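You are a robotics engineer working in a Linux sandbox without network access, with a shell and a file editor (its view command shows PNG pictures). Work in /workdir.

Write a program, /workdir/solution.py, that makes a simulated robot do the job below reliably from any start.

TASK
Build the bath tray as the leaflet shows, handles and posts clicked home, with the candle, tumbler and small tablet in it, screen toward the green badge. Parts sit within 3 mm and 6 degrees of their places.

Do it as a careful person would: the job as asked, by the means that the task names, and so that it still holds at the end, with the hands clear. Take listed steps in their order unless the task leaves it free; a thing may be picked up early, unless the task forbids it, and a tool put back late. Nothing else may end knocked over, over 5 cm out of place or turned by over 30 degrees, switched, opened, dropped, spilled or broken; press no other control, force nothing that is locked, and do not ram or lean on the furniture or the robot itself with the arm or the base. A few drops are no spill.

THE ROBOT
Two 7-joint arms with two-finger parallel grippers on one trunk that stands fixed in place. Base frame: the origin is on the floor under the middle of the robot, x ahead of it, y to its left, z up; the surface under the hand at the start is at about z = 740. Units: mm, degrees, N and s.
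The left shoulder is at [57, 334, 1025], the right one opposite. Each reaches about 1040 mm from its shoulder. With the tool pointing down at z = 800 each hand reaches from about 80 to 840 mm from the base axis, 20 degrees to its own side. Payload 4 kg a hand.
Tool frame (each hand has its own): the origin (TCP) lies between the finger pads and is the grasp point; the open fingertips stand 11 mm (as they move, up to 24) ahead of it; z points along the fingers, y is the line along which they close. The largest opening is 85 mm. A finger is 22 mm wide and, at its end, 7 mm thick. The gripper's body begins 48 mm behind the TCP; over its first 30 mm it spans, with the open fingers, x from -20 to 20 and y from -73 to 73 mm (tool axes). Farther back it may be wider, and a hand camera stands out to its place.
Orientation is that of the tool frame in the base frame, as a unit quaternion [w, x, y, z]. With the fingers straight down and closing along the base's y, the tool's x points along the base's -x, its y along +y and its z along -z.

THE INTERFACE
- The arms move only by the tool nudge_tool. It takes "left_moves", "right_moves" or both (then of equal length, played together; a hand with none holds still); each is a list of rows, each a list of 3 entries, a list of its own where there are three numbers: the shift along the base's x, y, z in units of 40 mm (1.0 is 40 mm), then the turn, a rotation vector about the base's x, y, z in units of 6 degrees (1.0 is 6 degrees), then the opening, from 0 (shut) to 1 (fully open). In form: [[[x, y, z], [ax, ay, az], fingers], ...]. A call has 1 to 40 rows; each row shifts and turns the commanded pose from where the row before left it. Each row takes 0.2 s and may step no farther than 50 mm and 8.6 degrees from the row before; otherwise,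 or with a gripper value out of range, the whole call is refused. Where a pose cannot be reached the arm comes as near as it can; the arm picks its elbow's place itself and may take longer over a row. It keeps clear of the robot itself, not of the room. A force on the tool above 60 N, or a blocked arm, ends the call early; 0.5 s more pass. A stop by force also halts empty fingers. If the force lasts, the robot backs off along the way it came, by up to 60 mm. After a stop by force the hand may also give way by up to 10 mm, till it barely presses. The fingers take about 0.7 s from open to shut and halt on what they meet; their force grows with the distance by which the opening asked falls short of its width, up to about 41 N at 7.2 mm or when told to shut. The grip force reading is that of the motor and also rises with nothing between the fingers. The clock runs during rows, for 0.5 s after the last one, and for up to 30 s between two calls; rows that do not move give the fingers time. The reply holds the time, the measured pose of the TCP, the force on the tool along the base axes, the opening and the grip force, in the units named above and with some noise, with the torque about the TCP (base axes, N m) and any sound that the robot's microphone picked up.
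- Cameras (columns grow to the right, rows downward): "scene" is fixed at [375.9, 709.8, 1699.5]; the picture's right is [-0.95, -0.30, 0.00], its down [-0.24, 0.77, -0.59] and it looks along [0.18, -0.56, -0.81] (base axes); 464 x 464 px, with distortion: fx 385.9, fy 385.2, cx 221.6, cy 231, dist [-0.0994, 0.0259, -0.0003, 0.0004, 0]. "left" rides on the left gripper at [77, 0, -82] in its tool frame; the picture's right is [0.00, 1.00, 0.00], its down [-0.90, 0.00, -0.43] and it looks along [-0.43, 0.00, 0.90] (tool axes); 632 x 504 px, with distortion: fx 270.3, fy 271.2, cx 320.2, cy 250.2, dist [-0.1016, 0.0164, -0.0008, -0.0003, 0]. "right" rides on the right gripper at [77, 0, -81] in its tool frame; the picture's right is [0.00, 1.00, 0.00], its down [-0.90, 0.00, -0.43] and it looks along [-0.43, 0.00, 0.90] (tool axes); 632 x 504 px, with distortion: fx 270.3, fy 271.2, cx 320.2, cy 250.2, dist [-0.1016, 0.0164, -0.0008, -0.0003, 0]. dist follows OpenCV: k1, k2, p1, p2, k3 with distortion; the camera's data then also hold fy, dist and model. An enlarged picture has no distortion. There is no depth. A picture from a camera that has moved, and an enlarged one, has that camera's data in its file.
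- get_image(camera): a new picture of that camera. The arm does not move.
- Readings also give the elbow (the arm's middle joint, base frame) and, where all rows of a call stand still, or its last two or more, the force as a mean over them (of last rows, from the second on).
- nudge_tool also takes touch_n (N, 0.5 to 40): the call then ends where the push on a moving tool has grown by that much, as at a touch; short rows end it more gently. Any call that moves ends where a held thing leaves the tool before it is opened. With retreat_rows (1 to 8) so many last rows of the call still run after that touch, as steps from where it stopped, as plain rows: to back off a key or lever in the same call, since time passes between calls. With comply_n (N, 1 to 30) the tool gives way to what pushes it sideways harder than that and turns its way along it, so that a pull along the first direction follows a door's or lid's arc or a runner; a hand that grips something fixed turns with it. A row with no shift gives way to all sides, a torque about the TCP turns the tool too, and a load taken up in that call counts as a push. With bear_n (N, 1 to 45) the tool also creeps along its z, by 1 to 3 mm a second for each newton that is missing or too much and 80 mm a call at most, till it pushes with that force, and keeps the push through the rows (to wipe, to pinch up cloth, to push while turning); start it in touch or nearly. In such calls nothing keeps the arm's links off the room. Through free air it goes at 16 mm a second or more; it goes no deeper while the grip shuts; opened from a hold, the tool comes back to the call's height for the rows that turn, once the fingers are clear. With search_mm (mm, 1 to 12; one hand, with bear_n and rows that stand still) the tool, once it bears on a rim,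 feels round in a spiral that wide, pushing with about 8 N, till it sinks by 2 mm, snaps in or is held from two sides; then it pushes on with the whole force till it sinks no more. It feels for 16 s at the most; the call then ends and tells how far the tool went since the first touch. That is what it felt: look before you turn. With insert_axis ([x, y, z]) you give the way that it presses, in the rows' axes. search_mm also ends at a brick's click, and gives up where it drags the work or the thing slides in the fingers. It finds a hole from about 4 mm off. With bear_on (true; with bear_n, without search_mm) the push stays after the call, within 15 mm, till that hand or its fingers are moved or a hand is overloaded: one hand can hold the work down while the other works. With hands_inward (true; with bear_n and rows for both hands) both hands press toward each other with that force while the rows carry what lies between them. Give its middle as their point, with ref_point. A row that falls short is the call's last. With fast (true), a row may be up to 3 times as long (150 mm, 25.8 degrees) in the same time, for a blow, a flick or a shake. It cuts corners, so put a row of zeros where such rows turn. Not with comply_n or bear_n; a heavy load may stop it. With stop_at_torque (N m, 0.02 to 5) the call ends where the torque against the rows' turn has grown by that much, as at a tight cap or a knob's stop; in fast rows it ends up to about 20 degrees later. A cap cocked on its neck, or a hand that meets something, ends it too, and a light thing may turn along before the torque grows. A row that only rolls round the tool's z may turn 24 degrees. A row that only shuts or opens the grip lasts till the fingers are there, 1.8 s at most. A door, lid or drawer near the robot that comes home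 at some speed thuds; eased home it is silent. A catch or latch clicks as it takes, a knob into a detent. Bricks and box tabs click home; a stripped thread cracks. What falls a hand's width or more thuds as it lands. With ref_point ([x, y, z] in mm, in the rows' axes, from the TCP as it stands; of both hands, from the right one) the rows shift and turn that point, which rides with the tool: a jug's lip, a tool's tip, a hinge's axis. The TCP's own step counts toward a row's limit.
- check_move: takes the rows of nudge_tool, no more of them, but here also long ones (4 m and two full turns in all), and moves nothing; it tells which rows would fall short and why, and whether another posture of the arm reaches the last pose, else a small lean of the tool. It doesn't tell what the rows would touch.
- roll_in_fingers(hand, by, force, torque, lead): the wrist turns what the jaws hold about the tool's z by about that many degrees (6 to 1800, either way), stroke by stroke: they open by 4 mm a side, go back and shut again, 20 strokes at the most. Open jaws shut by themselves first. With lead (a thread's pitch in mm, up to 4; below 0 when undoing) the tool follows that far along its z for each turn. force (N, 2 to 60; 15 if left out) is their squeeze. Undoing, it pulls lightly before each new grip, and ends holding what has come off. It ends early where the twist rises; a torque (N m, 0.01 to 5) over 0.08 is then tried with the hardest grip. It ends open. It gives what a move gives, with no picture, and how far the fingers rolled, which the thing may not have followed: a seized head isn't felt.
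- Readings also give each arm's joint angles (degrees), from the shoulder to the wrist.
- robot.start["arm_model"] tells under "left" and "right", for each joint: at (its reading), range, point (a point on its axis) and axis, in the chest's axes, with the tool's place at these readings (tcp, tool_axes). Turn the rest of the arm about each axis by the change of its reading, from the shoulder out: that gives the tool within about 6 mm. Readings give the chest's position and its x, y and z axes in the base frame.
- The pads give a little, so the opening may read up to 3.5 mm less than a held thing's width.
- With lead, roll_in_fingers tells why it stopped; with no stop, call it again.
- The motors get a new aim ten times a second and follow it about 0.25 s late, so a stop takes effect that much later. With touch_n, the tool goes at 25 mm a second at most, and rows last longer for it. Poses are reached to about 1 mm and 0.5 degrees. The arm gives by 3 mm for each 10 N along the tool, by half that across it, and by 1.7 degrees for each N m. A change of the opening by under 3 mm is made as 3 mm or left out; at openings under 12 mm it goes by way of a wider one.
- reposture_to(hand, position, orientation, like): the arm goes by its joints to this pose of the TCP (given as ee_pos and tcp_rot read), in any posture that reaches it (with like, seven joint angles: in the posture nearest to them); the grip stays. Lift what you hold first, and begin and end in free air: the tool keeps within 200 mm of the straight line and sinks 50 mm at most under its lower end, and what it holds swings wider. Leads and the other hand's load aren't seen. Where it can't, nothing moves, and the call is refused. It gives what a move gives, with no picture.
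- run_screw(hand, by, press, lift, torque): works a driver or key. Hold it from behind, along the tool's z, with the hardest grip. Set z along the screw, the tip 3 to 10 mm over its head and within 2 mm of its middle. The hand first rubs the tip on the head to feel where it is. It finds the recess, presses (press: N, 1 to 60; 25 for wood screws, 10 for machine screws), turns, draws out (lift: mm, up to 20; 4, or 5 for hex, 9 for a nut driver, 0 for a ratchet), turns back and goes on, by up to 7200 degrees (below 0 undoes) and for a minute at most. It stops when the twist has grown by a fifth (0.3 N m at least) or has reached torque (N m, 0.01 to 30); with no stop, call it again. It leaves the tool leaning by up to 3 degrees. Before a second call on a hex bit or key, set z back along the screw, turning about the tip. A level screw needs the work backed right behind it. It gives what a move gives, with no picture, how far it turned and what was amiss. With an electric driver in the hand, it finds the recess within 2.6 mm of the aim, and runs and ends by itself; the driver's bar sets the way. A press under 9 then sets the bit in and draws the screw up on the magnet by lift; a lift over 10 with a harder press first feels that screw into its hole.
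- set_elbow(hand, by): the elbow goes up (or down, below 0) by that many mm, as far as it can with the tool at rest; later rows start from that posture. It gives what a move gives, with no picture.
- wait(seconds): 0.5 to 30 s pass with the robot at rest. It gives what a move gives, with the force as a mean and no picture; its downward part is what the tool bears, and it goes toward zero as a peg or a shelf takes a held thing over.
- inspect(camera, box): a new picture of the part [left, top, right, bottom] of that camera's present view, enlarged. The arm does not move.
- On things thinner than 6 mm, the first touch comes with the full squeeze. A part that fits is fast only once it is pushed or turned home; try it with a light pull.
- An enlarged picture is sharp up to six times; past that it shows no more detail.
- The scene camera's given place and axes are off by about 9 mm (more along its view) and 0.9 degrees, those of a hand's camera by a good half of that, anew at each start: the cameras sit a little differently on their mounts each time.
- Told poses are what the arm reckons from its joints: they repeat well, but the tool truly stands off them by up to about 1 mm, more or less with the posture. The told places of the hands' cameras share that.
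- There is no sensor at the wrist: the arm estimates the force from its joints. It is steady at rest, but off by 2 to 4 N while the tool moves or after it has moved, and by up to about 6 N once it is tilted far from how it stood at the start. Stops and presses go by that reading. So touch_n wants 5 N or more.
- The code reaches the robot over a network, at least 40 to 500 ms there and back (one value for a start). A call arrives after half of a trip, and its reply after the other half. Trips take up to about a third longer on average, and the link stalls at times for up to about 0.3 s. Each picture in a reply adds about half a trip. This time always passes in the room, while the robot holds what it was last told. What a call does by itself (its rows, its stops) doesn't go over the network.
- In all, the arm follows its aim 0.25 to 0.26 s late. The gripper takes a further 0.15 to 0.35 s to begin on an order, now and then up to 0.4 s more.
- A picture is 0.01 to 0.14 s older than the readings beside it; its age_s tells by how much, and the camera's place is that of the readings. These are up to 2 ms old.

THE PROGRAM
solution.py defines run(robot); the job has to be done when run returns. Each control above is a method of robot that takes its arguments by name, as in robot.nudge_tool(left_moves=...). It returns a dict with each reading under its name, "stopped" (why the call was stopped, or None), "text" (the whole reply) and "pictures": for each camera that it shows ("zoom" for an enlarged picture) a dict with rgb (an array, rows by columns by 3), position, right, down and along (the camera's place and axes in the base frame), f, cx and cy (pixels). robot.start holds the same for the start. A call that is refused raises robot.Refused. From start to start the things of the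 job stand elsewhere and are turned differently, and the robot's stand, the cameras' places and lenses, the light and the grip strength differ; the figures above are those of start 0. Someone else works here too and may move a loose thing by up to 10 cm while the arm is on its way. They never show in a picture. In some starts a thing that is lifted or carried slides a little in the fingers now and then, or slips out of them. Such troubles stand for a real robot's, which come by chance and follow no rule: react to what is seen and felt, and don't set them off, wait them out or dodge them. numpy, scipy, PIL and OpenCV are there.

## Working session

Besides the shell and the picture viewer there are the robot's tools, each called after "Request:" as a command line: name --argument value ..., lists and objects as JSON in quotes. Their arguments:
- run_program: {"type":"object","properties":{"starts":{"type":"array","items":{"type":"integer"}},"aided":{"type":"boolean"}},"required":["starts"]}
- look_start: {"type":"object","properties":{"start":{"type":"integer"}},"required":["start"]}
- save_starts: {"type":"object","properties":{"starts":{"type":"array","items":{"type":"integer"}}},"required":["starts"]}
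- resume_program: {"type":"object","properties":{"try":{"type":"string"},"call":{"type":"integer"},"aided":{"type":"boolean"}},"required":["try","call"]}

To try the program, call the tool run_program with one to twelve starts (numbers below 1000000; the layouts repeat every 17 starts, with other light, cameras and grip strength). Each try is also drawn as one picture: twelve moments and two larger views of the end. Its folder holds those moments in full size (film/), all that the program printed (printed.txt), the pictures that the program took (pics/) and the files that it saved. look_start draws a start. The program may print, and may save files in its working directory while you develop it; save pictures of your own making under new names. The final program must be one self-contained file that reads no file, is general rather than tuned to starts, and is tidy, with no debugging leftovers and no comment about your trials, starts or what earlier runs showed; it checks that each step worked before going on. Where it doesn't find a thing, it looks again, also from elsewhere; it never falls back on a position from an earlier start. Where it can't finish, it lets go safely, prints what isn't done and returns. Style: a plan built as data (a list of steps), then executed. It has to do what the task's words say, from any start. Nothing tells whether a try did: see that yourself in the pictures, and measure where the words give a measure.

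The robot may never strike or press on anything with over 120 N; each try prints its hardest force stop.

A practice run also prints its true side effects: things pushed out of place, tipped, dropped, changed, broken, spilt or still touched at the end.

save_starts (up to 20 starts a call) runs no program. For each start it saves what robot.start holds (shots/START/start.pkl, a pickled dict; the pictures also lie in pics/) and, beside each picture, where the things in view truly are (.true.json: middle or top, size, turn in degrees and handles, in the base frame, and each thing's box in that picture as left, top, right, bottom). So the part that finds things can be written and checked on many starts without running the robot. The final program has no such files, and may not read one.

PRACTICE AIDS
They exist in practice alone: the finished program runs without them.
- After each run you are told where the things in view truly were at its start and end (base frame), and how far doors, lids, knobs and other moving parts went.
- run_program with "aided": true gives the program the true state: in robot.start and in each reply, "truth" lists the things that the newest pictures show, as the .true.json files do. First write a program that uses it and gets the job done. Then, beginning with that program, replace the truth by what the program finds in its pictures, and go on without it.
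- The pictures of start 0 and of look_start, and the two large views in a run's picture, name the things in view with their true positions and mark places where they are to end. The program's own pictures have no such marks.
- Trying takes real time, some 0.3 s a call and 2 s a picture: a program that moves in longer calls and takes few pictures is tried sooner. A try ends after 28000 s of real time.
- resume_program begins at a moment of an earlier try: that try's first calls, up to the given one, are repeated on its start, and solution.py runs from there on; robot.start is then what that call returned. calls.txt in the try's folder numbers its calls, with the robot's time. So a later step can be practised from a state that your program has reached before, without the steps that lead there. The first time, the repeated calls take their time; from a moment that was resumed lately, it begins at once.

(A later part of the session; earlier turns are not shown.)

```bash
cd /workdir && cat src/a_geom.py src/b_shapes.py
```

```text
"""Builds the bath tray of the leaflet with two arms and their hand cameras.

Lengths are in mm, angles in degrees, poses are 4 x 4 matrices.
"""
from contextlib import suppress
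from dataclasses import dataclass, replace
from functools import cached_property, lru_cache
from itertools import islice, product

import cv2
import numpy as np
from scipy.optimize import linprog
from scipy.spatial.transform import Rotation

# ---------------------------------------------------------------- geometry

TABLE = 740.0
X, Y, Z = np.eye(3)


def pose(position=(0, 0, 0), rotation=None):
    t = np.eye(4)
    t[:3, 3] = position
    if rotation is not None:
        t[:3, :3] = rotation
    return t


def turn(vector):
    """The rotation matrix of a rotation vector in degrees."""
    return cv2.Rodrigues(np.radians(np.asarray(vector, float)))[0]


def turn_between(a, b):
    """The rotation vector, in base axes, that turns pose a into pose b."""
    return Rotation.from_matrix(b[:3, :3] @ a[:3, :3].T).as_rotvec(degrees=True)


def planar(x, y, z, yaw=0.0):
    return pose((x, y, z), turn(Z * yaw))


def shifted(t, by):
    return pose(t[:3, 3] + by, t[:3, :3])


def inverse(t):
    return pose(-t[:3, :3].T @ t[:3, 3], t[:3, :3].T)


def apply(t, points):
    return np.asarray(points, float) @ t[:3, :3].T + t[:3, 3]


def norm(v):
    return np.linalg.norm(v, axis=-1)


def unit(v):
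    return v / np.maximum(norm(v), 1e-9)[..., None]


def angle(a, b):
    return np.degrees(np.arccos(np.clip((unit(a) * unit(b)).sum(-1), -1, 1)))


def heading(v):
    return float(np.degrees(np.arctan2(v[1], v[0])))


def glide(a, b, laps=0, step=40.0, turn_step=7.5):
    """Poses from a to b: a straight line, a spin about the vertical (with whole laps added) and a tilt."""
    x, y, z, w = Rotation.from_matrix(b[:3, :3] @ a[:3, :3].T).as_quat(canonical=True)
    spin = np.degrees(2 * np.arctan2(z, w)) + 360 * laps
    tilt = turn_between(a, pose(rotation=turn(-Z * spin)) @ b)
    way = b[:3, 3] - a[:3, 3]
    n = int(max(1, np.ceil(norm(way) / step), np.ceil(np.hypot(spin, norm(tilt)) / turn_step)))
    return [pose(a[:3, 3] + s * way, turn(Z * spin * s) @ turn(tilt * s) @ a[:3, :3])
            for s in np.arange(1, n + 1) / n]


# ---------------------------------------------------------------- shapes


@dataclass
class Solid:
    """A box, or a cylinder along its z (narrower by taper at its foot)."""
    pose: np.ndarray
    half: np.ndarray
    round: bool = False
    bevel: float = 0.0
    taper: float = 0.0
    colour: str = None

    def corners(self, grow=0.0):
        if not self.round:
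            return apply(self.pose, np.array(list(product((-1, 1), repeat=3))) * (self.half + grow))
        rim = circle(16)
        return apply(self.pose, np.vstack([rim * (self.half[0] + grow - less) + Z * end * (self.half[2] + grow)
                                           for end, less in ((1, 0), (-1, self.taper))]))

    def edges(self, step):
        """Rows of point, tangent and the normals of the two faces that meet there."""
        rows = []
        if self.round:
            for end, less in ((1, 0), (-1, self.taper)):
                rows.append(ring_edges(Z * end * self.half[2], self.half[0] - less, end, 1, step))
        else:
            for k, a, b in product(range(3), (-1, 1), (-1, 1)):
                along, first, second = np.roll(np.eye(3), -k, axis=0) * [[1], [a], [b]]
                reach = self.half[k] - self.bevel - 1
                at = np.linspace(-reach, reach, max(3, int(2 * reach / step)))[:, None] * along
                at += (first + second) * self.half
                rows.append(np.stack(np.broadcast_arrays(at, along, first, second), axis=1))
        rows = np.concatenate(rows) @ self.pose[:3, :3].T
        rows[:, 0] += self.pose[:3, 3]
        return rows


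def circle(n):
    a = np.arange(n) * 2 * np.pi / n
    return np.column_stack([np.cos(a), np.sin(a), np.zeros(n)])


def ring_edges(centre, radius, facing, outward, step):
    rim = circle(max(16, int(2 * np.pi * radius / step)))
    return np.stack(np.broadcast_arrays(centre + rim * radius, np.cross(Z, rim), Z * facing, rim * outward), axis=1)


def box(length, width, foot, top, x=0.0, y=0.0, within=pose(), **more):
    return Solid(within @ pose((x, y, (foot + top) / 2)), np.array([length, width, top - foot]) / 2, **more)


def rod(diameter, foot, top, x=0.0, y=0.0, **more):
    return box(diameter, diameter, foot, top, x, y, round=True, **more)


class Bodies:
    """Many solids in one frame, for distances and lines of sight."""

    def __init__(self, placed):
        placed = [(t @ s.pose, s) for t, solids in placed for s in solids]
        self.poses = np.array([t for t, _ in placed]).reshape(-1, 4, 4)
        self.half = np.array([s.half for _, s in placed]).reshape(-1, 3)
        self.round = np.array([s.round for _, s in placed], bool)
        self.bevel = np.array([s.bevel for _, s in placed], float)

    def local(self, points, which):
        return (points - self.poses[which, None, :3, 3]) @ self.poses[which, :3, :3]

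    def distance(self, points, limit=60.0):
        """Signed distance from each point to the nearest solid, up to the limit."""
        centres = self.poses[:, :3, 3]
        extent = (np.abs(self.poses[:, :3, :3]) @ self.half[..., None])[..., 0] + limit
        near = ((centres + extent > points.min(0)) & (centres - extent < points.max(0))).all(1)
        local, is_round = np.abs(self.local(points, near)), self.round[near]
        out = local - self.half[near, None]
        out[is_round, :, 0] = norm(local[is_round, :, :2]) - self.half[near][is_round, :1]
        out[is_round, :, 1] = -1e3
        out += self.bevel[near, None, None]
        return (norm(np.maximum(out, 0)) + np.minimum(out.max(2), 0) - self.bevel[near, None]).min(0, initial=limit)

    def hide(self, points, eye, grow=0.0):
        """Which points cannot be seen from the eye."""
        if not len(points):
            return np.zeros(0, bool)
        centres = self.poses[:, :3, 3]
        extent = (np.abs(self.poses[:, :3, :3]) @ self.half[..., None])[..., 0] + grow
        near = ((centres + extent > np.minimum(points.min(0), eye))
                & (centres - extent < np.maximum(points.max(0), eye))).all(1)
        start, half, is_round = self.local(points, near), self.half[near, None] + grow, self.round[near]
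        way = self.local(eye[None], near) - start + 1e-9
        first, last = (-np.sign(way) * half - start) / way, (np.sign(way) * half - start) / way
        s, w = start[is_round, :, :2], way[is_round, :, :2]
        a, b = (w * w).sum(2), (s * w).sum(2)
        square = b * b - a * ((s * s).sum(2) - half[is_round, :, 0] ** 2)
        root = np.sign(square) * np.sqrt(np.abs(square))
        first[is_round, :, 0], last[is_round, :, 0] = (-b - root) / a, (-b + root) / a
        return (np.maximum(first.max(2), 0) < np.minimum(last.min(2), 1)).any(0)


class Shape:
    """A kind of thing: its solids, the rims of its holes (x, y, z, diameter, facing) and its colour.

    The origin is the middle of its underside. It looks the same after a turn by 360 / fold about z (any turn at 0).
    It is looked for in level slices at the given shares of its height. Its mark is a spot that is dark or not
    and so tells it from things like it. Its trim shows, but has no bulk.
    """

    def __init__(self, name, colour, solids, holes=(), fold=2, step=4.0, slices=(0.2, 0.85), mark=None, trim=()):
        self.name, self.colour, self.solids, self.fold = name, colour, solids, fold
        self.slices, self.mark, self.drawn = slices, mark, [*solids, *trim]
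        self.bodies = Bodies([(pose(), solids)])
        self.cores = Bodies([(pose(), [Solid(s.pose, s.half - max(s.bevel, s.taper), s.round) for s in solids])])
        rows, self.bevels, self.plain = [], [], []
        for solid in self.drawn:
            edges = solid.edges(step)
            others = Bodies([(pose(), [s for s in solids if s is not solid])])
            rows.append(edges[others.distance(edges[:, 0]) > 0.3])
            self.bevels += [solid.bevel] * len(rows[-1])
            self.plain += [solid.colour is None] * len(rows[-1])
        for x, y, z, diameter, facing in holes:
            rows.append(ring_edges((x, y, z), diameter / 2, facing, 1, step))
            rows[-1][:, 3] = rows[-1][:, 2]
            self.bevels += [0.0] * len(rows[-1])
            self.plain += [False] * len(rows[-1])
        self.edges, self.bevels, self.plain = np.concatenate(rows), np.array(self.bevels), np.array(self.plain)
        self.corners = np.vstack([s.corners() for s in solids])
        self.middle = (self.corners.min(0) + self.corners.max(0)) / 2
        self.radius = norm(self.corners - self.middle).max()
        self.points = np.vstack([self.edges[::2, 0]] + [
            np.linspace(*s.corners().reshape(2, -1, 3)[:, ::2], int(s.half[2] / 5) + 2).reshape(-1, 3)
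            for s in solids if s.round])

    def seen_edges(self, eye):
        """Points and tangents of the edges that face the eye, their outward side, and which are outline."""
        at, along, first, second = self.edges.transpose(1, 0, 2)
        sight = unit(eye - at)
        faces = np.stack([(first * sight).sum(1), (second * sight).sum(1)]) > 0
        outline = faces[0] != faces[1]
        out = unit(np.cross(along, sight))
        out *= np.where((out * (first + second)).sum(1) < 0, -1, 1)[:, None]
        at = at + self.bevels[:, None] * (np.where(outline[:, None], out, unit(first + second)) - first - second)
        keep = faces.any(0)
        found = [(at[keep], out[keep], (outline & self.plain)[keep])]
        for s in self.drawn:
            local = apply(inverse(s.pose), eye)
            if s.round and norm(local[:2]) > s.half[0] + 0.1 * abs(local[2]):
                spread = np.degrees(np.arccos(s.half[0] / norm(local[:2])))
                up = np.linspace(-1, 1, max(3, int(s.half[2] / 1.5)) + 2)[1:-1, None]
                for side in (-1, 1):
                    radial = turn(Z * (heading(local) + side * spread)) @ X
                    line = apply(s.pose, radial * (s.half[0] - s.taper * (1 - up) / 2) + Z * up * s.half[2])
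                    found.append((line, np.tile(s.pose[:3, :3] @ radial, (len(up), 1)),
                                  np.full(len(up), s.colour is None)))
        at, out, outline = (np.concatenate(column) for column in zip(*found))
        keep = ~self.cores.hide(at, eye, -0.3)
        return at[keep], out[keep], outline[keep]

    def flips(self, t):
        """A pose, and those turned over or end for end in which the bulk of the shape takes the same room."""
        bulk = np.vstack([s.corners() for s in self.solids if s.half.max() > self.radius / 3])
        centre = pose((bulk.min(0) + bulk.max(0)) / 2)
        return [nudged(t, t @ centre, np.r_[0, 0, 0, axis * 180]) for axis in (0 * X, X, Y, Z)]

    def resting(self, rotation, level=TABLE):
        """Its pose with that rotation, its middle over the origin and its lowest point at the level."""
        middle = rotation @ self.middle
        return pose((-middle[0], -middle[1], level - (self.corners @ rotation[2]).min()), rotation)


def through_holes(spacing, top):
    return [(x, 0, z, 9.6, facing) for x in (-spacing, spacing) for z, facing in ((0, -1), (top, 1))]


PITCH = 66.0        # from slat to slat
RAIL_TOP = 28.0
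DECK = RAIL_TOP + 14.0
SLAT = box(176, 44, 0, 14)

FRAME = Shape("frame", "wood",
              [box(22, 550, 0, RAIL_TOP, x=x, bevel=1) for x in (-75, 75)]
              + [box(128, 26, 0, RAIL_TOP, y=y, bevel=1) for y in (-262, 262)]
              + [rod(7, RAIL_TOP, 38, x, PITCH * k, colour="peg") for x in (-75, 75) for k in range(-3, 4)]
              + [rod(7, RAIL_TOP, 38, x, y, colour="steel") for x in (-42, 42) for y in (-262, 262)], step=6)
PLAIN_SLAT = Shape("plain slat", "wood", [SLAT], through_holes(75, 14), mark=((0, 0, 19), False))
PEG_SLAT = Shape("peg slat", "wood", [SLAT, rod(7.6, 14, 22.5, colour="black")], through_holes(75, 14),
                 mark=((0, 0, 19), True))
SOCKET_SLAT = Shape("socket slat", "walnut", [SLAT, rod(26, 14, 30, x=25, colour="peg"),
                                              rod(7, 14, 22.5, x=-25, colour="peg")],
                    through_holes(75, 14) + [(25, 0, 30, 16.5, 1)], fold=1, mark=((25, 0, 30), True))
LEDGE = Shape("grooved ledge", "wood", [box(180, 26, 0, 12)] + [box(180, 6, 12, 20, y=y) for y in (-10, 10)],
              through_holes(PITCH, 12))
BAR = Shape("back bar", "walnut", [box(180, 20, 0, 14)], through_holes(PITCH, 14))
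HANDLE = Shape("handle", "black", [box(112, 22, 21, 33, bevel=3)] + [rod(21.6, 0, 21, x=x) for x in (-42, 42)],
               step=3)
POST = Shape("post", "steel", [rod(14, 0, 84), rod(7, 84, 93.5)], fold=0)
DISH = Shape("votive dish", "brass", [rod(48, 0, 25)], [(0, 0, 25, 41, 1)], fold=0)
HOLDER = Shape("tumbler holder", "teal", [rod(59, 0, 27)], [(0, 0, 27, 53, 1)], fold=0)
CANDLE = Shape("candle", "white", [rod(38, 0, 45.3)], fold=0, step=3, trim=[rod(1.4, 45.3, 53, colour="wick")])
TUMBLER = Shape("tumbler", "pink", [rod(55, 0, 88, taper=3.5)], [(0, 0, 88, 49, 1)], fold=0)
TABLET = Shape("tablet", "screen", [box(200, 7, 0, 135, bevel=0.8)], fold=1, slices=(0.12, 0.9),
               trim=[box(184, 0.7, 8, 127, y=-3.5, colour="lit")])
STAND = Shape("tablet stand", "wood", [box(126, 8, 0, 17, y=-10), box(126, 80, 0, 8, y=26), box(126, 30, 0, 70, y=40)], fold=1)
LEAFLET = Shape("leaflet", "white", [box(432, 3, 0, 340)], fold=1, step=10, slices=(0.02,))
BLOCK = Shape("post block", "wood", [box(110, 42, 0, 22, bevel=1)], [(x, 0, 22, 17, 1) for x in (-30, 30)])


def fingertip(width):
    """How far the fingertips stand ahead of the TCP at an opening."""
    return np.sqrt(57.5 ** 2 - (width / 2 - 5.5) ** 2) - 33.0


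def hand_solids(width):
    """The fingers and their links, then the gripper's body, in the tool frame."""
    def link(side, a, b, broad, thick):
        a, b = np.array([0, side * a[0], a[1]]), np.array([0, side * b[0], b[1]])
        along = unit(b - a)
        return box(broad, thick, 0, norm(b - a), within=pose(a, np.column_stack([X, np.cross(along, X), along])))

    half, tip = width / 2, fingertip(width)
    elbow = (55 + width / 12, -72 - width / 4)
    solids = []
    for side in (-1, 1):
        solids += [link(side, (half + 3.75, tip), (half + 3.75, tip - 38), 22, 7.5),
                   link(side, (half + 5, tip - 12), (half + 12, tip - 45), 15, 9),
                   link(side, (half + 2, tip - 49), (half + 31, tip - 58), 28, 14),
                   link(side, (half + 9, tip - 46), (13, -84), 39, 12),
                   link(side, (half + 25.5, tip - 57), elbow, 28, 13)]
    return solids + [box(40, 130, -100, -78), rod(78, -150, -62)]


WRIST = [box(70, 36, -122, -76, x=70), box(50, 60, -165, -135, x=58), box(30, 36, -120, -82, x=-41), rod(88, -360, -150)]
```

```bash
cd /workdir && cat src/c_vision.py
```

```text
# ---------------------------------------------------------------- seeing


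@dataclass(eq=False)
class Thing:
    shape: Shape
    pose: np.ndarray
    carrier: object = None    # the thing that it sits on or in

    @property
    def middle(self):
        return apply(self.pose, self.shape.middle)

    @property
    def points(self):
        return apply(self.pose, self.shape.points)

    @property
    def fitted(self):
        return self.carrier is not None and self.carrier.shape is FRAME


def bodies_of(things):
    return Bodies([(t.pose, t.shape.solids) for t in things])


def ramp(value, low, high):
    return np.clip((value - low) / (high - low), 0, 1)


def camera_pose(picture):
    axes = np.column_stack([picture["right"], picture["down"], picture["along"]])
    return pose(picture["position"], Rotation.from_matrix(axes).as_matrix())


class Camera:
    """A hand camera: its place on the tool, as told and as measured, and the tint that it gives to the table."""

    def __init__(self, picture, tool):
        self.told = inverse(tool) @ camera_pose(picture)
        self.mount = self.told
        self.size = picture["rgb"].shape[1::-1]
        self.matrix = self.matrix_of(picture)
        self.distortion = np.asarray(picture.get("dist", np.zeros(5)), float)
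        tint = -np.diff(np.log(cv2.blur(picture["rgb"][:self.size[1] // 2].astype(np.float32), (5, 5)) + 8), axis=2)
        counts, a, b = np.histogram2d(*tint.reshape(-1, 2).T, bins=50, range=[(-0.2, 0.2)] * 2)
        i, j = np.unravel_index(cv2.blur(counts, (3, 3)).argmax(), counts.shape)
        self.tint = np.array([a[i], b[j]], np.float32) + 0.004

    @staticmethod
    def matrix_of(picture):
        return np.array([[picture["f"], 0, picture["cx"]], [0, picture.get("fy", picture["f"]), picture["cy"]], [0, 0, 1]])


class View:
    """A hand camera's picture, free of distortion, with the gripper masked out."""

    def __init__(self, picture, camera, width, tool):
        self.camera = camera
        self.tool = pose(tool[:3, 3], (camera_pose(picture) @ inverse(camera.told))[:3, :3])
        self.rgb = picture["rgb"].astype(np.float32)
        self.matrix = camera.matrix_of(picture)
        self.free = np.pad(np.ones(np.array(self.rgb.shape[:2]) - 4, np.uint8), 2)
        if "dist" in picture:
            margin = 40
            straight = self.matrix + margin * np.outer(X + Y, Z)
            maps = cv2.initUndistortRectifyMap(self.matrix, np.asarray(picture["dist"], float), None, straight,
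                                               tuple(n + 2 * margin for n in camera.size), cv2.CV_32FC1)
            self.rgb = cv2.remap(self.rgb, *maps, cv2.INTER_CUBIC, borderMode=cv2.BORDER_REPLICATE).clip(0, 255)
            self.free, self.matrix = cv2.remap(self.free, *maps, cv2.INTER_NEAREST), straight
        self.rgb = cv2.GaussianBlur(self.rgb, (0, 0), 0.6)
        self.free[self.cover([(self.tool, hand_solids(width))], 1.5 if camera.mount is not camera.told else 6) > 0] = 0
        self.colours = {}

    @property
    def eye(self):
        return self.tool @ self.camera.mount

    def project(self, points):
        """Pixel places and depths."""
        local = apply(inverse(self.eye), points)
        depth = np.maximum(local[..., 2:], 1.0)
        return local[..., :2] / depth * self.matrix.diagonal()[:2] + self.matrix[:2, 2], depth[..., 0]

    @staticmethod
    def sample(image, pixels, way=cv2.INTER_LINEAR):
        grid = pixels.clip(-9, 9000).astype(np.float32).reshape(len(pixels), -1, 2)
        return cv2.remap(image, grid, None, way).reshape(pixels.shape[:-1] + image.shape[2:])

    def shows(self, points):
        if not len(points):
            return np.zeros(0, bool)
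        return self.sample(self.free, self.project(points)[0], cv2.INTER_NEAREST) > 0

    def cover(self, placed, grow=0.0):
        """A mask of the pixels that solids take up."""
        mask = np.zeros(self.rgb.shape[:2], np.uint8)
        for t, solids in placed:
            for solid in solids:
                pixels, depth = self.project(apply(t, solid.corners(grow)))
                if depth.max() > 1:
                    cv2.fillConvexPoly(mask, cv2.convexHull(pixels.clip(-3e4, 3e4).round().astype(np.int32)), 1)
        return mask

    def without(self, hand):
        """The view with the other hand masked out too."""
        self.free[self.cover([hand], 2.5) > 0] = 0
        return self

    @cached_property
    def tones(self):
        """Hue, vividness and lightness of each pixel, as against the table."""
        logs = np.log(self.rgb + 8)
        red, yellow = np.moveaxis(-np.diff(logs, axis=2) - self.camera.tint, 2, 0)
        vivid, light = np.hypot(red, yellow), logs.mean(2)
        grey = (vivid < 0.035) & (self.free > 0) & (light > 4.3)
        return np.degrees(np.arctan2(yellow, red)), vivid, light - (np.median(light[grey]) if grey.mean() > 0.03 else 4.9)

    def streaks(self, values, width):
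        """How far the pixels' values rise above their surroundings in patches under a width (mm, on the table)."""
        size = int(width * self.matrix[0, 0] / max(self.eye[2, 3] - TABLE, 100))
        return cv2.morphologyEx(values, cv2.MORPH_TOPHAT, np.ones((size, size)))

    def colour(self, name):
        """For each pixel, how well it goes with a material, from 0 to 1."""
        if name not in self.colours:
            hue, vivid, light = self.tones
            if name in HUES:
                low, high, least = HUES[name]
                above = (hue - low + 90) % 360 - 90
                match = ramp(np.minimum(above, high - low - above), -3, 3) * ramp(vivid, least, least + 0.08)
            else:
                match = ramp(vivid, 0.2, 0.12)
            if name == "wood":      # overexposed, it turns yellow
                match = np.maximum(match, ramp(self.rgb[..., 0], 243, 252) * ramp(self.rgb[..., 1] - self.rgb[..., 2], 22, 40))
            elif name == "brass":
                match = np.maximum(match, ramp(self.rgb[..., 1], 225, 245))
            elif name == "white":
                match = match * ramp(light, 0.15, 0.35)
            elif name == "black":
                match = match * ramp(self.streaks(-light, 55), 0.1, 0.3)
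            elif name == "steel":
                match = match * ramp(self.streaks(np.maximum(light + 0.45, 0) * match, 24), 0.08, 0.2)
            self.colours = dict([*self.colours.items()][-1:] + [(name, match.astype(np.float32))])
        return self.colours[name]


HUES = {"wood": (51, 80, 0.12), "walnut": (18, 50, 0.08), "brass": (64, 105, 0.12), "pink": (-22, 12, 0.12),
        "teal": (155, 200, 0.12), "green": (110, 160, 0.15), "screen": (210, 325, 0.08)}


@dataclass
class Edges:
    """A model's edge points, and what the pictures show on a short line across each."""
    at: np.ndarray
    out: np.ndarray        # the direction of that line
    pixel: np.ndarray      # the size of a pixel there
    step: np.ndarray       # the spacing of the samples on the line
    profile: np.ndarray    # how clear an edge each sample is
    off: np.ndarray        # how far off the likeliest edge lies
    clear: np.ndarray      # and how clear that one is

    @staticmethod
    def joined(many):
        return Edges(*(np.concatenate(column) for column in zip(*(vars(e).values() for e in many))))


def match_edges(view, thing, screens, reach, creases=True):
    """Looks for a thing's edges within reach (mm) of where its pose puts them. Soft edges, as of shadows, count less."""
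    eye = view.eye[:3, 3]
    at, out, outline = thing.shape.seen_edges(apply(inverse(thing.pose), eye))
    at, out = apply(thing.pose, at), out @ thing.pose[:3, :3].T
    keep = view.shows(at + 1.5 * out) & view.shows(at - 1.5 * out) & (outline | creases)
    keep[keep] = ~screens.hide(at[keep] + 2 * unit(eye - at[keep]), eye, 0.5)
    if keep.sum() < 3:
        return None
    at, out, outline = at[keep], out[keep], outline[keep]
    along = unit(np.cross(out, eye - at))
    pixel = 0.1 / norm(view.project(at + 0.1 * out)[0] - view.project(at)[0])
    span = np.maximum(reach, 2.5 * pixel)
    step = np.maximum(span / 14, 0.6 * pixel)
    offsets = np.arange(-18, 19) * step[:, None]
    lines = at[:, None] + offsets[..., None] * out[:, None]
    pixels = view.project(lines)[0]
    colours = sum(view.sample(view.rgb, view.project(lines + (side * pixel[:, None] * along)[:, None])[0])
                  for side in (-1.5, 0, 1.5)) / 3
    slope = norm(np.roll(colours, -1, 1) - np.roll(colours, 1, 1))
    free = view.sample(view.free, pixels, cv2.INTER_NEAREST)
    peak = (slope >= np.roll(slope, 1, 1)) & (slope > np.roll(slope, -1, 1)) & (np.abs(offsets) <= span[:, None] + 1e-6)
    sharp = slope - np.minimum(np.roll(slope, 4, 1), np.roll(slope, -4, 1))
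    contrast = sharp.clip(0) * np.clip(1.5 * pixel / step, 1, 3)[:, None] / (colours.mean(2) + 30)
    clear = peak * np.roll(free, 2, 1) * np.roll(free, -2, 1) * contrast ** 2 / (contrast ** 2 + 0.15 ** 2)
    if thing.shape.colour not in ("steel", "screen"):
        own = view.sample(view.colour(thing.shape.colour), pixels)
        inner, outer = (sum(np.roll(own, side * k, 1) for k in (2, 3, 4)) / 3 for side in (1, -1))
        clear *= np.where(outline[:, None], (0.25 + 0.75 * inner) * (1 - 0.45 * outer), 0.6)
    profile = clear * (1 + 0.3 * np.sqrt(contrast))
    best = (profile * np.exp(-0.5 * (offsets / span[:, None]) ** 2)).argmax(1).clip(1, 35)
    row = np.arange(len(at))
    before, here, after = (slope[row, best + k] for k in (-1, 0, 1))
    fine = np.clip(0.5 * (after - before) / np.maximum(2 * here - before - after, 1e-6), -0.5, 0.5)
    return Edges(at, out, pixel, step, profile, offsets[row, best] + fine * step, clear[row, best])


def searched_step(rows, edges, reach, freedom):
    """Tries many steps, more and more closely about the best ones, for that which puts most edge points on edges."""
    some = slice(None, None, len(rows) // 500 + 1)
    profile = cv2.filter2D(edges.profile[some].astype(np.float32), -1, np.array([[0.2, 0.65, 1, 0.65, 0.2]]))
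    shifts = rows[some] / edges.step[some, None]
    spread = np.minimum(freedom, 0.55 * reach / (np.quantile(np.abs(rows), 0.95, axis=0) + 1e-6))
    chance, best = np.random.default_rng(0), np.zeros((1, 6))
    for share, count in ((1.0, 1200), (0.3, 600), (0.15, 400), (0.07, 200)):
        steps = np.vstack([best, best[chance.integers(len(best), size=count)] + share * spread * chance.normal(size=(count, 6))])
        score = np.take_along_axis(profile, (shifts @ steps.T + 18.5).clip(0, 36).astype(int), 1).mean(0)
        best = steps[np.argsort(-score * np.exp(-0.01 * np.square(steps / freedom).sum(1)))[:count // 50]]
    return best[0]


def robust_step(rows, edges, reach, stiffness, pull):
    """Least squares that gives less and less heed to edges that disagree."""
    step, off, clear, pixel = np.zeros(rows.shape[1]), edges.off, edges.clear, edges.pixel
    for share in (1.0, 0.7, 0.5, 0.35, 0.25, 0.2):
        scale = np.maximum(share * reach, 0.6 * pixel)
        weight = clear / (1 + ((off - rows @ step) / scale) ** 2) ** 2 / (0.5 ** 2 + pixel ** 2 + (0.15 * reach) ** 2)
        information = rows.T @ (rows * weight[:, None]) + np.diag(stiffness)
        step = np.linalg.solve(information, rows.T @ (weight * off) + stiffness * pull)
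    return step


def nudged(t, pivot, step):
    """Pose t shifted and turned by six numbers given in the axes of the pivot."""
    return pivot @ pose(step[:3], turn(step[3:])) @ inverse(pivot) @ t


def motion_rows(edges, pivot):
    """How far each edge point moves across its edge with each of the six numbers of a step."""
    axes = pivot[:3, :3]
    return np.hstack([edges.out @ axes, np.radians(np.cross(edges.at - pivot[:3, 3], edges.out) @ axes)])


FLAT = (20, 20, 0.01, 0.01, 0.01, 10)     # how far a fit may shift and turn a thing that lies on a level top


@dataclass
class Fit:
    pose: np.ndarray
    support: float = 0.0      # the share of the edges in view that were found in their place
    count: int = 0            # edge points in view
    weakest: float = 0.0      # that share among the edges that fix it in its worst direction

    def beats(self, share):
        return min(self.support, self.weakest + 0.15) > share


def fit(views, thing, others, reaches=(12, 3, 1.5, 1.2), freedom=FLAT, pivot=None, riders=()):
    """Moves a thing's model, with the things that ride on it, till its edges lie on those of the pictures."""
    pivot = pose(thing.middle) if pivot is None else pivot
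    total, stiffness = np.zeros(6), 1 / np.square(freedom)
    group = [thing, *riders]
    others = [t for t in others if t not in group]
    pairs = [(k, v) for k, t in enumerate(group) for v in views if v.shows(apply(t.pose, t.shape.points[::3])).any()]
    for reach in reaches:
        moved = [Thing(t.shape, nudged(t.pose, pivot, total)) for t in group]
        screens = {k: bodies_of(others + moved[:k] + moved[k + 1:]) for k in dict(pairs)}
        found = [m for m in (match_edges(v, moved[k], screens[k], reach) for k, v in pairs) if m]
        if not found:
            return Fit(thing.pose)
        edges = Edges.joined(found)
        rows = motion_rows(edges, shifted(pivot, pivot[:3, :3] @ total[:3]))
        if reach > 4:
            step = searched_step(rows, edges, reach, freedom)
        else:
            step = robust_step(rows, edges, reach, stiffness, -total)
        total += step
    agree = ramp(edges.clear, 0.03, 0.2) * (np.abs(edges.off - rows @ step) < np.maximum(0.8, 0.9 * edges.pixel))
    weight = 1 / np.maximum(edges.pixel, 1) ** 2
    fixing = weight[:, None] * np.square(edges.out @ thing.pose[:3, :3])
    some = 0.01 * weight.sum()
    return Fit(nudged(thing.pose, pivot, total), np.average(agree, weights=weight), len(agree),
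               ((agree @ fixing + some / 2) / (fixing.sum(0) + some)).min())


def refit(views, thing, others, freedom, pivot=None):
    """Fits a thing about where it is thought to be; farther off only if that suits the pictures clearly better."""
    best = fit(views, thing, others, (3, 1.5, 1.2), np.multiply(freedom, 0.3), pivot)
    for reaches, scale in (((10, 3, 1.5, 1.2), 1), ((28, 10, 3, 1.5, 1.2), 3)):
        if best.support > 0.92:
            break
        result = fit(views, thing, others, reaches, np.multiply(freedom, scale), pivot)
        if result.support > best.support + 0.08 and result.weakest > best.weakest - 0.1 and result.count > best.count / 2:
            best = result
    return best


def standout(views, thing, others):
    """How far a thing's colour fills its outline in the pictures and stops there, from 0 to 1."""
    sums = np.zeros((2, 2))
    for view in views:
        if not view.shows(apply(thing.pose, thing.shape.points[::3])).any():
            continue
        inside, edge, around = (view.cover([(thing.pose, thing.shape.solids)], grow) for grow in (-1, 2, 7))
        open_ = view.free * (1 - view.cover([(t.pose, t.shape.solids) for t in others if t is not thing], 1))
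        for k, mask in enumerate((inside * open_, around * (1 - edge) * open_)):
            sums[k] += view.colour(thing.shape.colour)[mask > 0].sum(), mask.sum()
    within, beside = sums[:, 0] / (sums[:, 1] + 30)
    return within - beside


def darkness(views, thing, spot):
    """How much darker a spot of a thing is than the ring around it; None if no view shows it."""
    points = apply(thing.pose, spot + np.vstack([circle(6) * 1.5, circle(12) * 10.5]))
    total = weights = 0.0
    for view in views:
        if view.shows(points).all():
            pixels, depth = view.project(points)
            light = np.log(view.sample(view.rgb, pixels).mean(1) + 8)
            weight = unit(view.eye[:3, 3] - points[0])[2] ** 2 / depth[0] ** 2
            total, weights = total + weight * (np.median(light[6:]) - light[:6].mean()), weights + weight
    return total / weights if weights else None


def calibrate(camera, views, things):
    """Finds the camera's true place on the tool from views of things that lie flat on the table."""
    stiffness = 1 / np.square(np.r_[6, 6, 6, 0.7, 0.7, 0.7, np.tile(FLAT, len(things))])
    total = np.zeros(len(stiffness))
    for reach in (16, 12, 8, 5, 3, 2, 1.5):
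        rows, found = [], []
        for (k, thing), view in product(enumerate(things), views):
            match = match_edges(view, thing, bodies_of(t for t in things if t is not thing), reach, creases=reach < 4)
            if match:
                block = np.zeros((len(match.at), len(stiffness)))
                block[:, :6] = -motion_rows(match, view.eye)
                block[:, 6 * k + 6:6 * k + 12] = motion_rows(match, pose(thing.middle))
                rows.append(block)
                found.append(match)
        step = robust_step(np.vstack(rows), Edges.joined(found), reach, stiffness, -total)
        total += step
        camera.mount = camera.mount @ pose(step[:3], turn(step[3:6]))
        for thing, move in zip(things, step[6:].reshape(-1, 6)):
            thing.pose = nudged(thing.pose, pose(thing.middle), move)


CELL = 3.0


def propose(views, shape, rest, known, area, count, yaws=None, atop=False):
    """Poses at which a shape, resting in a given way, would fill patches of its colour that no known thing explains.

    With atop, it may lie on top of the known things.
    """
    xs, ys = (np.arange(low, high, CELL) for low, high in area)
    ground = np.stack(np.meshgrid(xs, ys, [0.0], indexing="ij"), -1)[:, :, 0]
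    heights = apply(rest, shape.corners)[:, 2]
    levels = heights.min() + np.ptp(heights) * np.array(shape.slices if np.ptp(heights) > 24 else [0.45])
    filled, seen = np.zeros((2, len(levels)) + ground.shape[:2], np.float32)
    placed = [(t.pose, t.shape.solids) for t in known]
    for view in views:
        unexplained = (view.free * (1 - view.cover(placed, 2))).astype(np.float32)
        colour = view.colour(shape.colour)
        if shape.colour == "black":      # close to other things, dark is more often their shadow
            colour = colour * (1 - 0.6 * view.cover(placed, 14).astype(np.float32))
        for k, level in enumerate(levels):
            pixels = view.project(ground + Z * level)[0]
            weight = view.sample(unexplained, pixels) * unit(view.eye[:3, 3] - ground - Z * level)[..., 2] ** 4
            filled[k] += weight * view.sample(colour, pixels)
            seen[k] += weight
    maps = (filled + 0.025 * atop) / (seen + 0.05)
    taken = np.zeros_like(maps)
    for thing in [] if atop else known:
        for solid, (k, level) in product(thing.shape.solids, enumerate(levels)):
            corners = apply(thing.pose, solid.corners(-1))
            if corners[:, 2].min() < level < corners[:, 2].max() and np.abs(thing.pose[2, :3]).max() > 0.99:
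                cells = (corners - ground[0, 0])[:, 1::-1] / CELL
                cv2.fillConvexPoly(taken[k], cv2.convexHull(cells.round().astype(np.int32)), 1.0)
    n = int(shape.radius / CELL) + 5
    patch = np.stack(np.meshgrid(*[np.arange(-n, n + 1) * CELL] * 2, [0.0], indexing="ij"), -1).reshape(-1, 3)
    stamps = []
    for level in levels:
        inside = shape.bodies.distance(apply(inverse(rest), patch + Z * level)).reshape(2 * n + 1, -1) <= 0
        away = cv2.distanceTransform((~inside).astype(np.uint8), cv2.DIST_L2, 5) * CELL
        stamps.append([inside, (away > 3.5) & (away < 11)])
    stamps = np.array(stamps, np.float32)
    stamps = stamps[:, 0] / stamps[:, 0].sum() - stamps[:, 1] / stamps[:, 1].sum()
    upright = abs(rest[2, 2]) > 0.99
    if yaws is None:
        yaws = [0.0] if upright and not shape.fold else np.arange(0, 360 / (shape.fold if upright else 1), 400 / shape.radius)
    best, best_yaw = np.full(ground.shape[:2], -1.0), np.zeros(ground.shape[:2])
    for yaw in yaws:
        spin = cv2.getRotationMatrix2D((n, n), yaw, 1)
        score = 0
        for colour, full, stamp in zip(maps, taken, stamps):
            stamp = cv2.warpAffine(stamp, spin, stamp.shape)
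            score += cv2.filter2D(colour, -1, stamp, borderType=cv2.BORDER_REPLICATE)
            score -= 2 * cv2.filter2D(full, -1, stamp.clip(0), borderType=cv2.BORDER_CONSTANT)
        best_yaw[score > best] = yaw
        best = np.maximum(best, score)
    proposals = []
    for _ in range(count):
        i, j = np.unravel_index(best.argmax(), best.shape)
        if best[i, j] > 0.15:
            proposals.append(planar(xs[i], ys[j], 0, best_yaw[i, j]) @ rest)
        best[norm(ground - ground[i, j]) < 36] = -1
    return proposals
```

```bash
cd /workdir && cat src/d_arm.py src/e_bench.py
```

```text
# ---------------------------------------------------------------- arms

UPPER_ARM, FOREARM = 421.0, 314.0
WRIST_BACK = 310.0     # from the TCP to the wrist's centre
LANE = (-300, 640)     # how far an arm goes from the middle of the work toward its own side


class Chain:
    """An arm's kinematics; foresees the joint angles that the robot's own controller will pick."""

    def __init__(self, start, side):
        model = start["arm_model"][side]
        self.chest = pose(start["chest position"], np.array(start["chest axes"]).T)
        self.at = np.array(model["at"])
        self.points = np.array(model["point"])
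        self.axes = unit(np.array(model["axis"]))
        self.tool = pose(model["tcp"], Rotation.from_matrix(np.array(model["tool_axes"]).T).as_matrix())
        self.low, self.high = np.array(model["range"]).T + np.array([[5, 5, 5, 12, 5, 4, 6], [-5, -5, -5, -2, -5, -4, -6]])
        self.shoulder = apply(self.chest, self.points[1])
        self.sign = 1 if side == "left" else -1
        self.midline = 0.0      # the y of the middle of the work

    def in_lane(self, points, spare=0.0):
        """Which points lie over the table, whose ends may stand by a wall, and clear of the other arm's waiting place."""
        aside = self.sign * (points[..., 1] - self.midline)
        return (aside > LANE[0] - spare) & (aside < LANE[1] + spare)

    def forward(self, joints):
        """The tool's pose and the joints' points and axes."""
        rotation, shift = self.chest[:3, :3], self.chest[:3, 3]
        points, axes = [], []
        for point, axis, change in zip(self.points, self.axes, joints - self.at):
            points.append(rotation @ point + shift)
            axes.append(rotation @ axis)
            rotation = rotation @ turn(axis * change)
            shift = points[-1] - rotation @ point
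        return pose(shift, rotation) @ self.tool, np.array(points), np.array(axes)

    def solve(self, joints, goal, rounds=6):
        """The nearest joint angles that put the tool at goal, limits aside; None if there are none."""
        for _ in range(rounds):
            tool, points, axes = self.forward(joints)
            error = np.r_[(goal - tool)[:3, 3] / 300, cv2.Rodrigues(goal[:3, :3] @ tool[:3, :3].T)[0].ravel()]
            if norm(error) < 0.003:
                return joints
            jacobian = np.vstack([np.cross(axes, tool[:3, 3] - points).T / 300, axes.T])
            change = np.degrees(jacobian.T @ np.linalg.solve(jacobian @ jacobian.T + 1e-4 * np.eye(6), error))
            joints = joints + change * min(1, 20 / np.abs(change).max())
        return None

    def allows(self, joints):
        """Whether joint angles keep off the limits, with the wrist bent and the elbow up."""
        if joints is None or (joints < self.low).any() or (joints > self.high).any():
            return False
        elbow = self.elbow(joints)
        return joints[5] > 12 and elbow[2] > self.shoulder[2] + 60 and self.in_lane(elbow, 50)

    def elbow(self, joints):
        return self.forward(joints)[1][3]

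    def follow(self, joints, path):
        """The joint angles at the end of a path of tool poses; None if a limit is met on the way."""
        for goal in path:
            joints = self.solve(joints, goal)
            if not self.allows(joints):
                return None
        return joints

    def within_reach(self, tool, spare=0.0):
        """The pose itself, or shifted level toward or away from the shoulder till the arm can take it."""
        wrist = tool[:3, 3] - WRIST_BACK * tool[:3, 2] - self.shoulder
        level = np.sqrt(max(np.clip(norm(wrist), 262 + spare, 725 - spare) ** 2 - wrist[2] ** 2, 0))
        return shifted(tool, unit(wrist * (1, 1, 0)) * (level - norm(wrist[:2])))

    def aloft(self, tool, level, righted=False):
        """The pose raised to a level and kept within reach; if righted, with the fingers straight down."""
        fingers = tool[:3, 2]
        rotation = turn(unit(np.cross(Z, fingers)) * angle(fingers, -Z) * righted) @ tool[:3, :3]
        return self.within_reach(pose(np.r_[tool[:2, 3], max(tool[2, 3], level)], rotation))

    def posture(self, goal):
        """Joint angles for a tool pose with the elbow high; None if the pose is out of reach."""
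        wrist = goal[:3, 3] - WRIST_BACK * goal[:3, 2] - self.shoulder
        if not 255 < norm(wrist) < 730:
            return None
        joints = np.array([-self.sign * heading(wrist), 35, 0, 85, 0, 60, 0.0])
        tool = self.forward(joints)[0]
        roll = heading(goal[:3, 1]) - heading(tool[:3, 1])
        joints[6] = (180 - self.sign * roll) % 360 - 180
        for between in glide(self.forward(joints)[0], goal, step=80, turn_step=20):
            joints = self.solve(joints, between, 10)
            if joints is None:
                return None
        joints = (joints + 180) % 360 - 180
        return joints if self.allows(joints) else None


class Trouble(Exception):
    """A step did not go as planned, but may be tried again."""


class DeadEnd(Exception):
    """The job cannot be finished."""


class Arm:
    """One arm with its gripper and hand camera."""

    def __init__(self, robot, side):
        self.robot, self.side = robot, side
        self.chain = Chain(robot.start, side)
        self.sign = self.chain.sign
        self.opening = 85.0
        self.snaps = 0                    # how often something was heard to click home
        self.note(robot.start)
        self.aim = self.tool
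        self.camera = Camera(robot.start["pictures"][side], self.tool)
        self.load = self.hold = None      # the thing in the fingers, and its pose in the tool frame
        self.origin = None                # that thing as it was when this hand picked it up

    def note(self, reply):
        w, x, y, z = reply[self.side + "_tcp_rot"]
        self.tool = pose(reply[self.side + "_ee_pos"], Rotation.from_quat([x, y, z, w]).as_matrix())
        self.joints = np.array(reply[self.side + "_joint angles"])
        self.force = np.array(reply[self.side + "_force"])
        self.width = reply[self.side + "_width"]
        self.listen(reply)

    @property
    def hand(self):
        return self.tool, hand_solids(self.width) + WRIST

    def listen(self, reply):
        self.snaps += any("heard" in line and ("snap" in line or "click" in line) for line in reply["text"].splitlines())

    def play(self, path, opening=None, rest=0, **options):
        """Runs through tool poses, a row each. Returns why the robot stopped early, or None."""
        if opening is not None:
            self.opening = float(np.clip(opening, 0, 85))
        path = list(path) or [self.aim]
        path += path[-1:] * rest
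        for first in range(0, len(path), 40):
            rows, stations = [], [self.aim] + path[first:first + 40]
            for goal in stations[1:]:
                rows.append([((goal - self.aim)[:3, 3] / 40).tolist(), (turn_between(self.aim, goal) / 6).tolist(),
                             self.opening / 85])
                self.aim = goal
            reply = self.robot.nudge_tool(**{self.side + "_moves": rows}, **options)
            self.note(reply)
            stop = reply["stopped"] or ("out of reach" if "out of reach" in reply["text"] else None)
            if stop:      # the commanded pose is then the measured one, or the nearest on the path
                line = np.array([t for a, b in zip(stations, stations[1:]) for t in [a] + glide(a, b, step=0.5, turn_step=0.25)])
                nearest = line[(np.square(line - self.tool) * (1e4, 1e4, 1e4, 1)).sum((1, 2)).argmin()]
                self.aim = self.tool if "the measured one" in reply["text"] else nearest
                return stop
        return None

    def look(self, points=None):
        """A new view; enlarged about the points, if some are given."""
        if points is not None:
            local = apply(inverse(self.tool @ self.camera.mount), points)
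            local = local[local[:, 2] > 0.5 * norm(local)]
            if len(local):
                pixels = cv2.projectPoints(local, np.zeros(3), np.zeros(3), self.camera.matrix, self.camera.distortion)[0][:, 0]
                size = np.array(self.camera.size)
                half = size / 2 * np.clip(((np.ptp(pixels, axis=0) + 40) / size).max(), 0.2, 1)
                centre = np.clip((pixels.min(0) + pixels.max(0)) / 2, half, size - half)
                window = np.r_[centre - half, centre + half].round().astype(int).tolist()
                return View(*self.snapshot(window))
        return View(*self.snapshot())

    def snapshot(self, window=None):
        reply = self.robot.inspect(camera=self.side, box=window) if window else self.robot.get_image(camera=self.side)
        self.listen(reply)
        return reply["pictures"]["zoom" if window else self.side], self.camera, self.width, self.tool

    def raise_elbow(self):
        """Makes up for the elbow's sinking over many moves."""
        joints = self.chain.posture(self.aim)
        sunk = 0 if joints is None else (self.chain.elbow(joints) - self.chain.elbow(self.joints))[2]
        if sunk > 35:
            self.note(self.robot.set_elbow(hand=self.side, by=round(sunk - 10)))

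    def reposture(self, goal):
        joints = self.chain.posture(goal)
        if joints is None:
            raise Trouble("the arm has no posture for that pose")
        x, y, z, w = Rotation.from_matrix(goal[:3, :3]).as_quat()
        self.note(self.robot.reposture_to(hand=self.side, position=goal[:3, 3].tolist(), orientation=[w, x, y, z],
                                          like=joints.tolist()))
        self.aim = goal


def tool_down(x, y, z, camera_heading):
    """A tool pose with the fingers down and the camera on the side of the given heading."""
    return pose((x, y, z), turn(Z * camera_heading) @ turn(X * 180))




# ---------------------------------------------------------------- the bench

UPRIGHT, ON_ITS_SIDE, UPSIDE_DOWN = (turn(X * a) for a in (0, 90, 180))
LEANING = (20, 20, 2, 2, 2, 10)
STAND_LEAN = 16.0
FACING = range(-160, -19, 3)
BEFORE_THE_ROBOT = ((240, 990), (-780, 840))
WORKTOP = ((-290, 460), (-680, 680))      # from the frame's middle


@dataclass
class Item:
    """An entry of the parts list, with the ways in which it may rest."""
    shape: Shape
    count: int = 1
    rests: tuple = (UPRIGHT,)
    level: float = TABLE
    freedom: tuple = FLAT
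    yaws: range = None


KIT = [Item(TABLET, rests=(turn(-X * STAND_LEAN),), level=TABLE + 8, freedom=LEANING, yaws=FACING),
       Item(TUMBLER), Item(HOLDER), Item(PEG_SLAT, 2), Item(PLAIN_SLAT, 3), Item(SOCKET_SLAT, 2), Item(LEDGE), Item(BAR),
       Item(BLOCK), Item(POST, 2), Item(DISH), Item(CANDLE), Item(HANDLE, 2, rests=(UPRIGHT, ON_ITS_SIDE))]
LEAFLET_ITEM = Item(LEAFLET, rests=(turn(-X * 35),), level=TABLE + 3, freedom=LEANING, yaws=FACING)


def spun(thing, by):
    """A thing's pose after a turn about the vertical through its middle."""
    return nudged(thing.pose, pose(thing.middle), np.r_[0, 0, 0, Z * by])


def marked(views, thing):
    if thing.shape.mark is None or thing.pose[2, 2] < 0.7:
        return True
    spot, dark = thing.shape.mark
    depth = darkness(views, thing, np.array(spot))
    return depth is None or (depth > 0.35) == dark


class Bench:
    """What is known of the things on the table."""

    def __init__(self, frame):
        self.frame = frame
        self.things = [frame]
        self.area = frame.middle[:2, None] + WORKTOP
        self.outline = cv2.convexHull(frame.points[:, :2].astype(np.float32))     # the table reaches at least this far

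    def riders(self, thing):
        return [t for t in self.things if t.carrier is thing]

    def loose(self, shape):
        return [t for t in self.things if t.shape is shape and not t.fitted]

    def without(self, *left_out):
        return [t for t in self.things if t not in left_out]

    def like(self, shape):
        """The things that show a shape's colour."""
        return [t for t in self.things if t.shape.colour == shape.colour or t.shape in (LEAFLET, TABLET)]

    def move(self, thing, to):
        for rider in self.riders(thing):
            self.move(rider, to @ inverse(thing.pose) @ rider.pose)
        thing.pose = to

    def forget(self, thing):
        self.things = self.without(thing, *self.riders(thing))

    def missing(self, item):
        return item.count - sum(t.shape is item.shape for t in self.things)

    def gone(self, views):
        """The things that the views should show well, but do not."""
        gone = []
        for thing in self.things:
            near = [v for v in views if norm(v.eye[:3, 3] - thing.middle) < 380 and v.shows(thing.points).mean() > 0.6]
            if near and thing.shape not in (FRAME, STAND, LEAFLET) and not (thing.shape is POST and thing.carrier):
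                result = fit(near, thing, self.things, (3, 1.5), (2, 2, 1, 0.5, 0.5, 1))
                if result.count > 0.3 * len(thing.shape.edges) and result.support < 0.3:
                    gone += [thing] * int(standout(near, thing, self.like(thing.shape)) < 0.3)
        return gone

    def possible(self, views, thing):
        """Whether a thing bears the right mark and has room where it is thought to be."""
        points = thing.points
        return (marked(views, thing) and points[:, 2].min() > TABLE - max(5, thing.shape.radius / 15)
                and bodies_of(self.things).distance(points).min() > -5)

    def find(self, views, item, area):
        """Adds the things of an item that are still missing, as far as the views show them."""
        shape = item.shape
        missing = self.missing(item)
        if missing <= 0:
            return
        found = []
        for rest in item.rests:
            for guess in propose(views, shape, shape.resting(rest, item.level), self.things, area, missing + 6, item.yaws):
                two_ways = item.yaws is None and (shape.fold == 1 or rest is ON_ITS_SIDE)
                for by in (0, 180)[:1 + two_ways]:
                    result = fit(views, Thing(shape, spun(Thing(shape, guess), by)), self.things,
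                                 (14, 3, 1.5) if item.freedom is FLAT else (30, 14, 6, 3, 1.5), item.freedom)
                    if shape.colour == "black" and 0.25 < result.support < 0.6:      # it may have settled on the shadow
                        result = max([result] + [fit(views, Thing(shape, shifted(result.pose, off)), self.things, (4, 3, 1.5))
                                                 for off in circle(8) * 9], key=lambda other: other.support)
                    thing = Thing(shape, result.pose)
                    if self.possible(views, thing):
                        found.append((result.support * standout(views, thing, self.things), thing))
        for likeness, thing in sorted(found, key=lambda entry: -entry[0]):
            if missing and likeness > LEAST_LIKENESS.get(shape.colour, 0.4) and all(
                    norm(thing.middle - t.middle) > 20 and bodies_of([t]).distance(thing.middle[None]) > 3
                    for t in self.things if t.shape is shape):
                self.add(views, thing)
                missing -= 1

    def settled(self, thing):
        """The pose in which a thing would come to rest on what is under it."""
        points, levels = thing.points, np.arange(TABLE, TABLE + 75, 3)
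        columns = (points * (1, 1, 0))[:, None] + Z * levels[:, None]
        solid = bodies_of(self.things).distance(columns.reshape(-1, 3), 1).reshape(len(points), -1) < 0
        ground = np.where(solid, levels + 1.5, TABLE).max(1)
        arms = points - thing.middle
        rise, *slope = linprog(X, -np.column_stack([np.ones(len(arms)), arms[:, 1], -arms[:, 0]]), points[:, 2] - ground,
                               bounds=[(None, None), (-0.5, 0.5), (-0.5, 0.5)]).x
        return nudged(thing.pose, pose(thing.middle), np.r_[Z * rise, np.degrees(slope), 0])

    def tumbled(self, views, shape, area, hunches):
        """What may be things of a shape that lie any way up, on the table or on other things; the likeliest first."""
        found = []
        for hunch in hunches:
            result = fit(views, hunch, self.things, (3, 1.5), (2, 2, 1, 0.5, 0.5, 1))
            if result.support > 0.45:
                found.append((result.support + 0.05, replace(hunch, pose=result.pose)))
        for rest in (UPRIGHT, ON_ITS_SIDE, UPSIDE_DOWN):
            guesses = [Thing(shape, t) for rise in (0, 20, 40)
                       for t in propose(views, shape, shape.resting(rest, TABLE + rise), self.like(shape), area, 3, atop=True)]
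            for guess, by in product(guesses, (0, 180)[:1 + (shape.fold == 1 or rest is ON_ITS_SIDE)]):
                thing = Thing(shape, self.settled(Thing(shape, spun(guess, by))))
                result = fit(views, thing, self.things, (20, 10, 5, 3, 1.5), (20, 20, 8, 10, 10, 15))
                thing.pose, support = result.pose, result.support * result.count / (result.count + 30)
                if support > 0.45 and self.possible(views, thing) and standout(views, thing, self.like(shape)) > 0.1:
                    found.append((support, thing))
        found = [thing for _, thing in sorted(found, key=lambda entry: -entry[0])]
        return [t for k, t in enumerate(found) if all(norm(t.middle - other.middle) > 25 for other in found[:k])]

    def way_up(self, views, thing):
        """A thing's pose, or that turned over or end for end if more of its edges show so."""
        def evidence(flip):
            flipped = Thing(thing.shape, flip)
            result = fit(views, flipped, self.things, (2.5, 1.5, 1.2), np.ones(6))
            return result.count * (result.support - 0.5) + 3 * flip[2, 2] + 100 * self.possible(views, flipped)

        return max(thing.shape.flips(thing.pose), key=evidence)

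    def add(self, views, thing):
        self.things.append(thing)
        if thing.shape is not LEAFLET:
            self.outline = cv2.convexHull(np.vstack([self.outline[:, 0], thing.middle[:2]]).astype(np.float32))
        if thing.shape is TABLET:
            self.things = [t for t in self.things if t.shape is not STAND]
            self.things.append(Thing(STAND, planar(*thing.pose[:2, 3], TABLE, heading(thing.pose[:3, 0]))))
        if thing.shape is BLOCK:
            posts = [fit(views, Thing(POST, thing.pose @ pose((x, 0, 7))), self.things, (2.5, 1.5), (1, 1) + (0.01,) * 4)
                     for x in (-30, 30)]
            for post in sorted(posts, key=lambda p: -p.support)[:2 - sum(t.shape is POST for t in self.things)]:
                if post.support > 0.25:
                    self.things.append(Thing(POST, post.pose, thing))

    def fit_tray(self, views, reaches, freedom):
        deck = [t for t in self.riders(self.frame) if t.shape.colour in ("wood", "walnut")]
        result = fit(views, self.frame, self.things, reaches, freedom, riders=deck)
        return result if result.support > 0.4 and result.count > 40 else None

    def measure_tray(self, views):
        """Brings the tray's pose up to date. Returns whether the views showed it well enough."""
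        self.move(self.frame, planar(*self.frame.pose[:3, 3], heading(self.frame.pose[:3, 0])))
        for reaches in ((5, 2.5, 1.2), (24, 16, 10, 5, 2.5, 1.2)):
            result = self.fit_tray(views, reaches, (10, 10, 1, 0.01, 0.01, 3))
            if result:
                self.move(self.frame, result.pose)
                return True
        return False

    def find_tray(self, views):
        """Looks for the tray all about where it was. Returns whether it is found."""
        was, found = self.frame.pose, []
        area, yaws = was[:2, 3:] + (-420, 420), heading(was[:3, 0]) + np.arange(-45, 45, 1.5)
        for guess in [was] + propose(views, FRAME, FRAME.resting(UPRIGHT), [], area, 5, yaws):
            self.move(self.frame, guess)
            found.append(self.fit_tray(views, (16, 10, 5, 2.5, 1.2), (10, 10, 1, 0.01, 0.01, 3)))
        best = max(filter(None, found), key=lambda result: result.support, default=None)
        self.move(self.frame, best.pose if best else was)
        return best is not None

    def anchor(self, view):
        """Shifts a distant view's eye till it shows the tray where that is known to be. Returns whether it does."""
        result = self.fit_tray([view], (6, 2.5, 1.2), (3, 3, 3, 0.01, 0.01, 0.01))
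        if result:
            view.tool = shifted(view.tool, (self.frame.pose - result.pose)[:3, 3])
        return result is not None


LEAST_LIKENESS = {"screen": 0.15, "black": 0.29, "white": 0.2, "brass": 0.25, "steel": 0.1}
```

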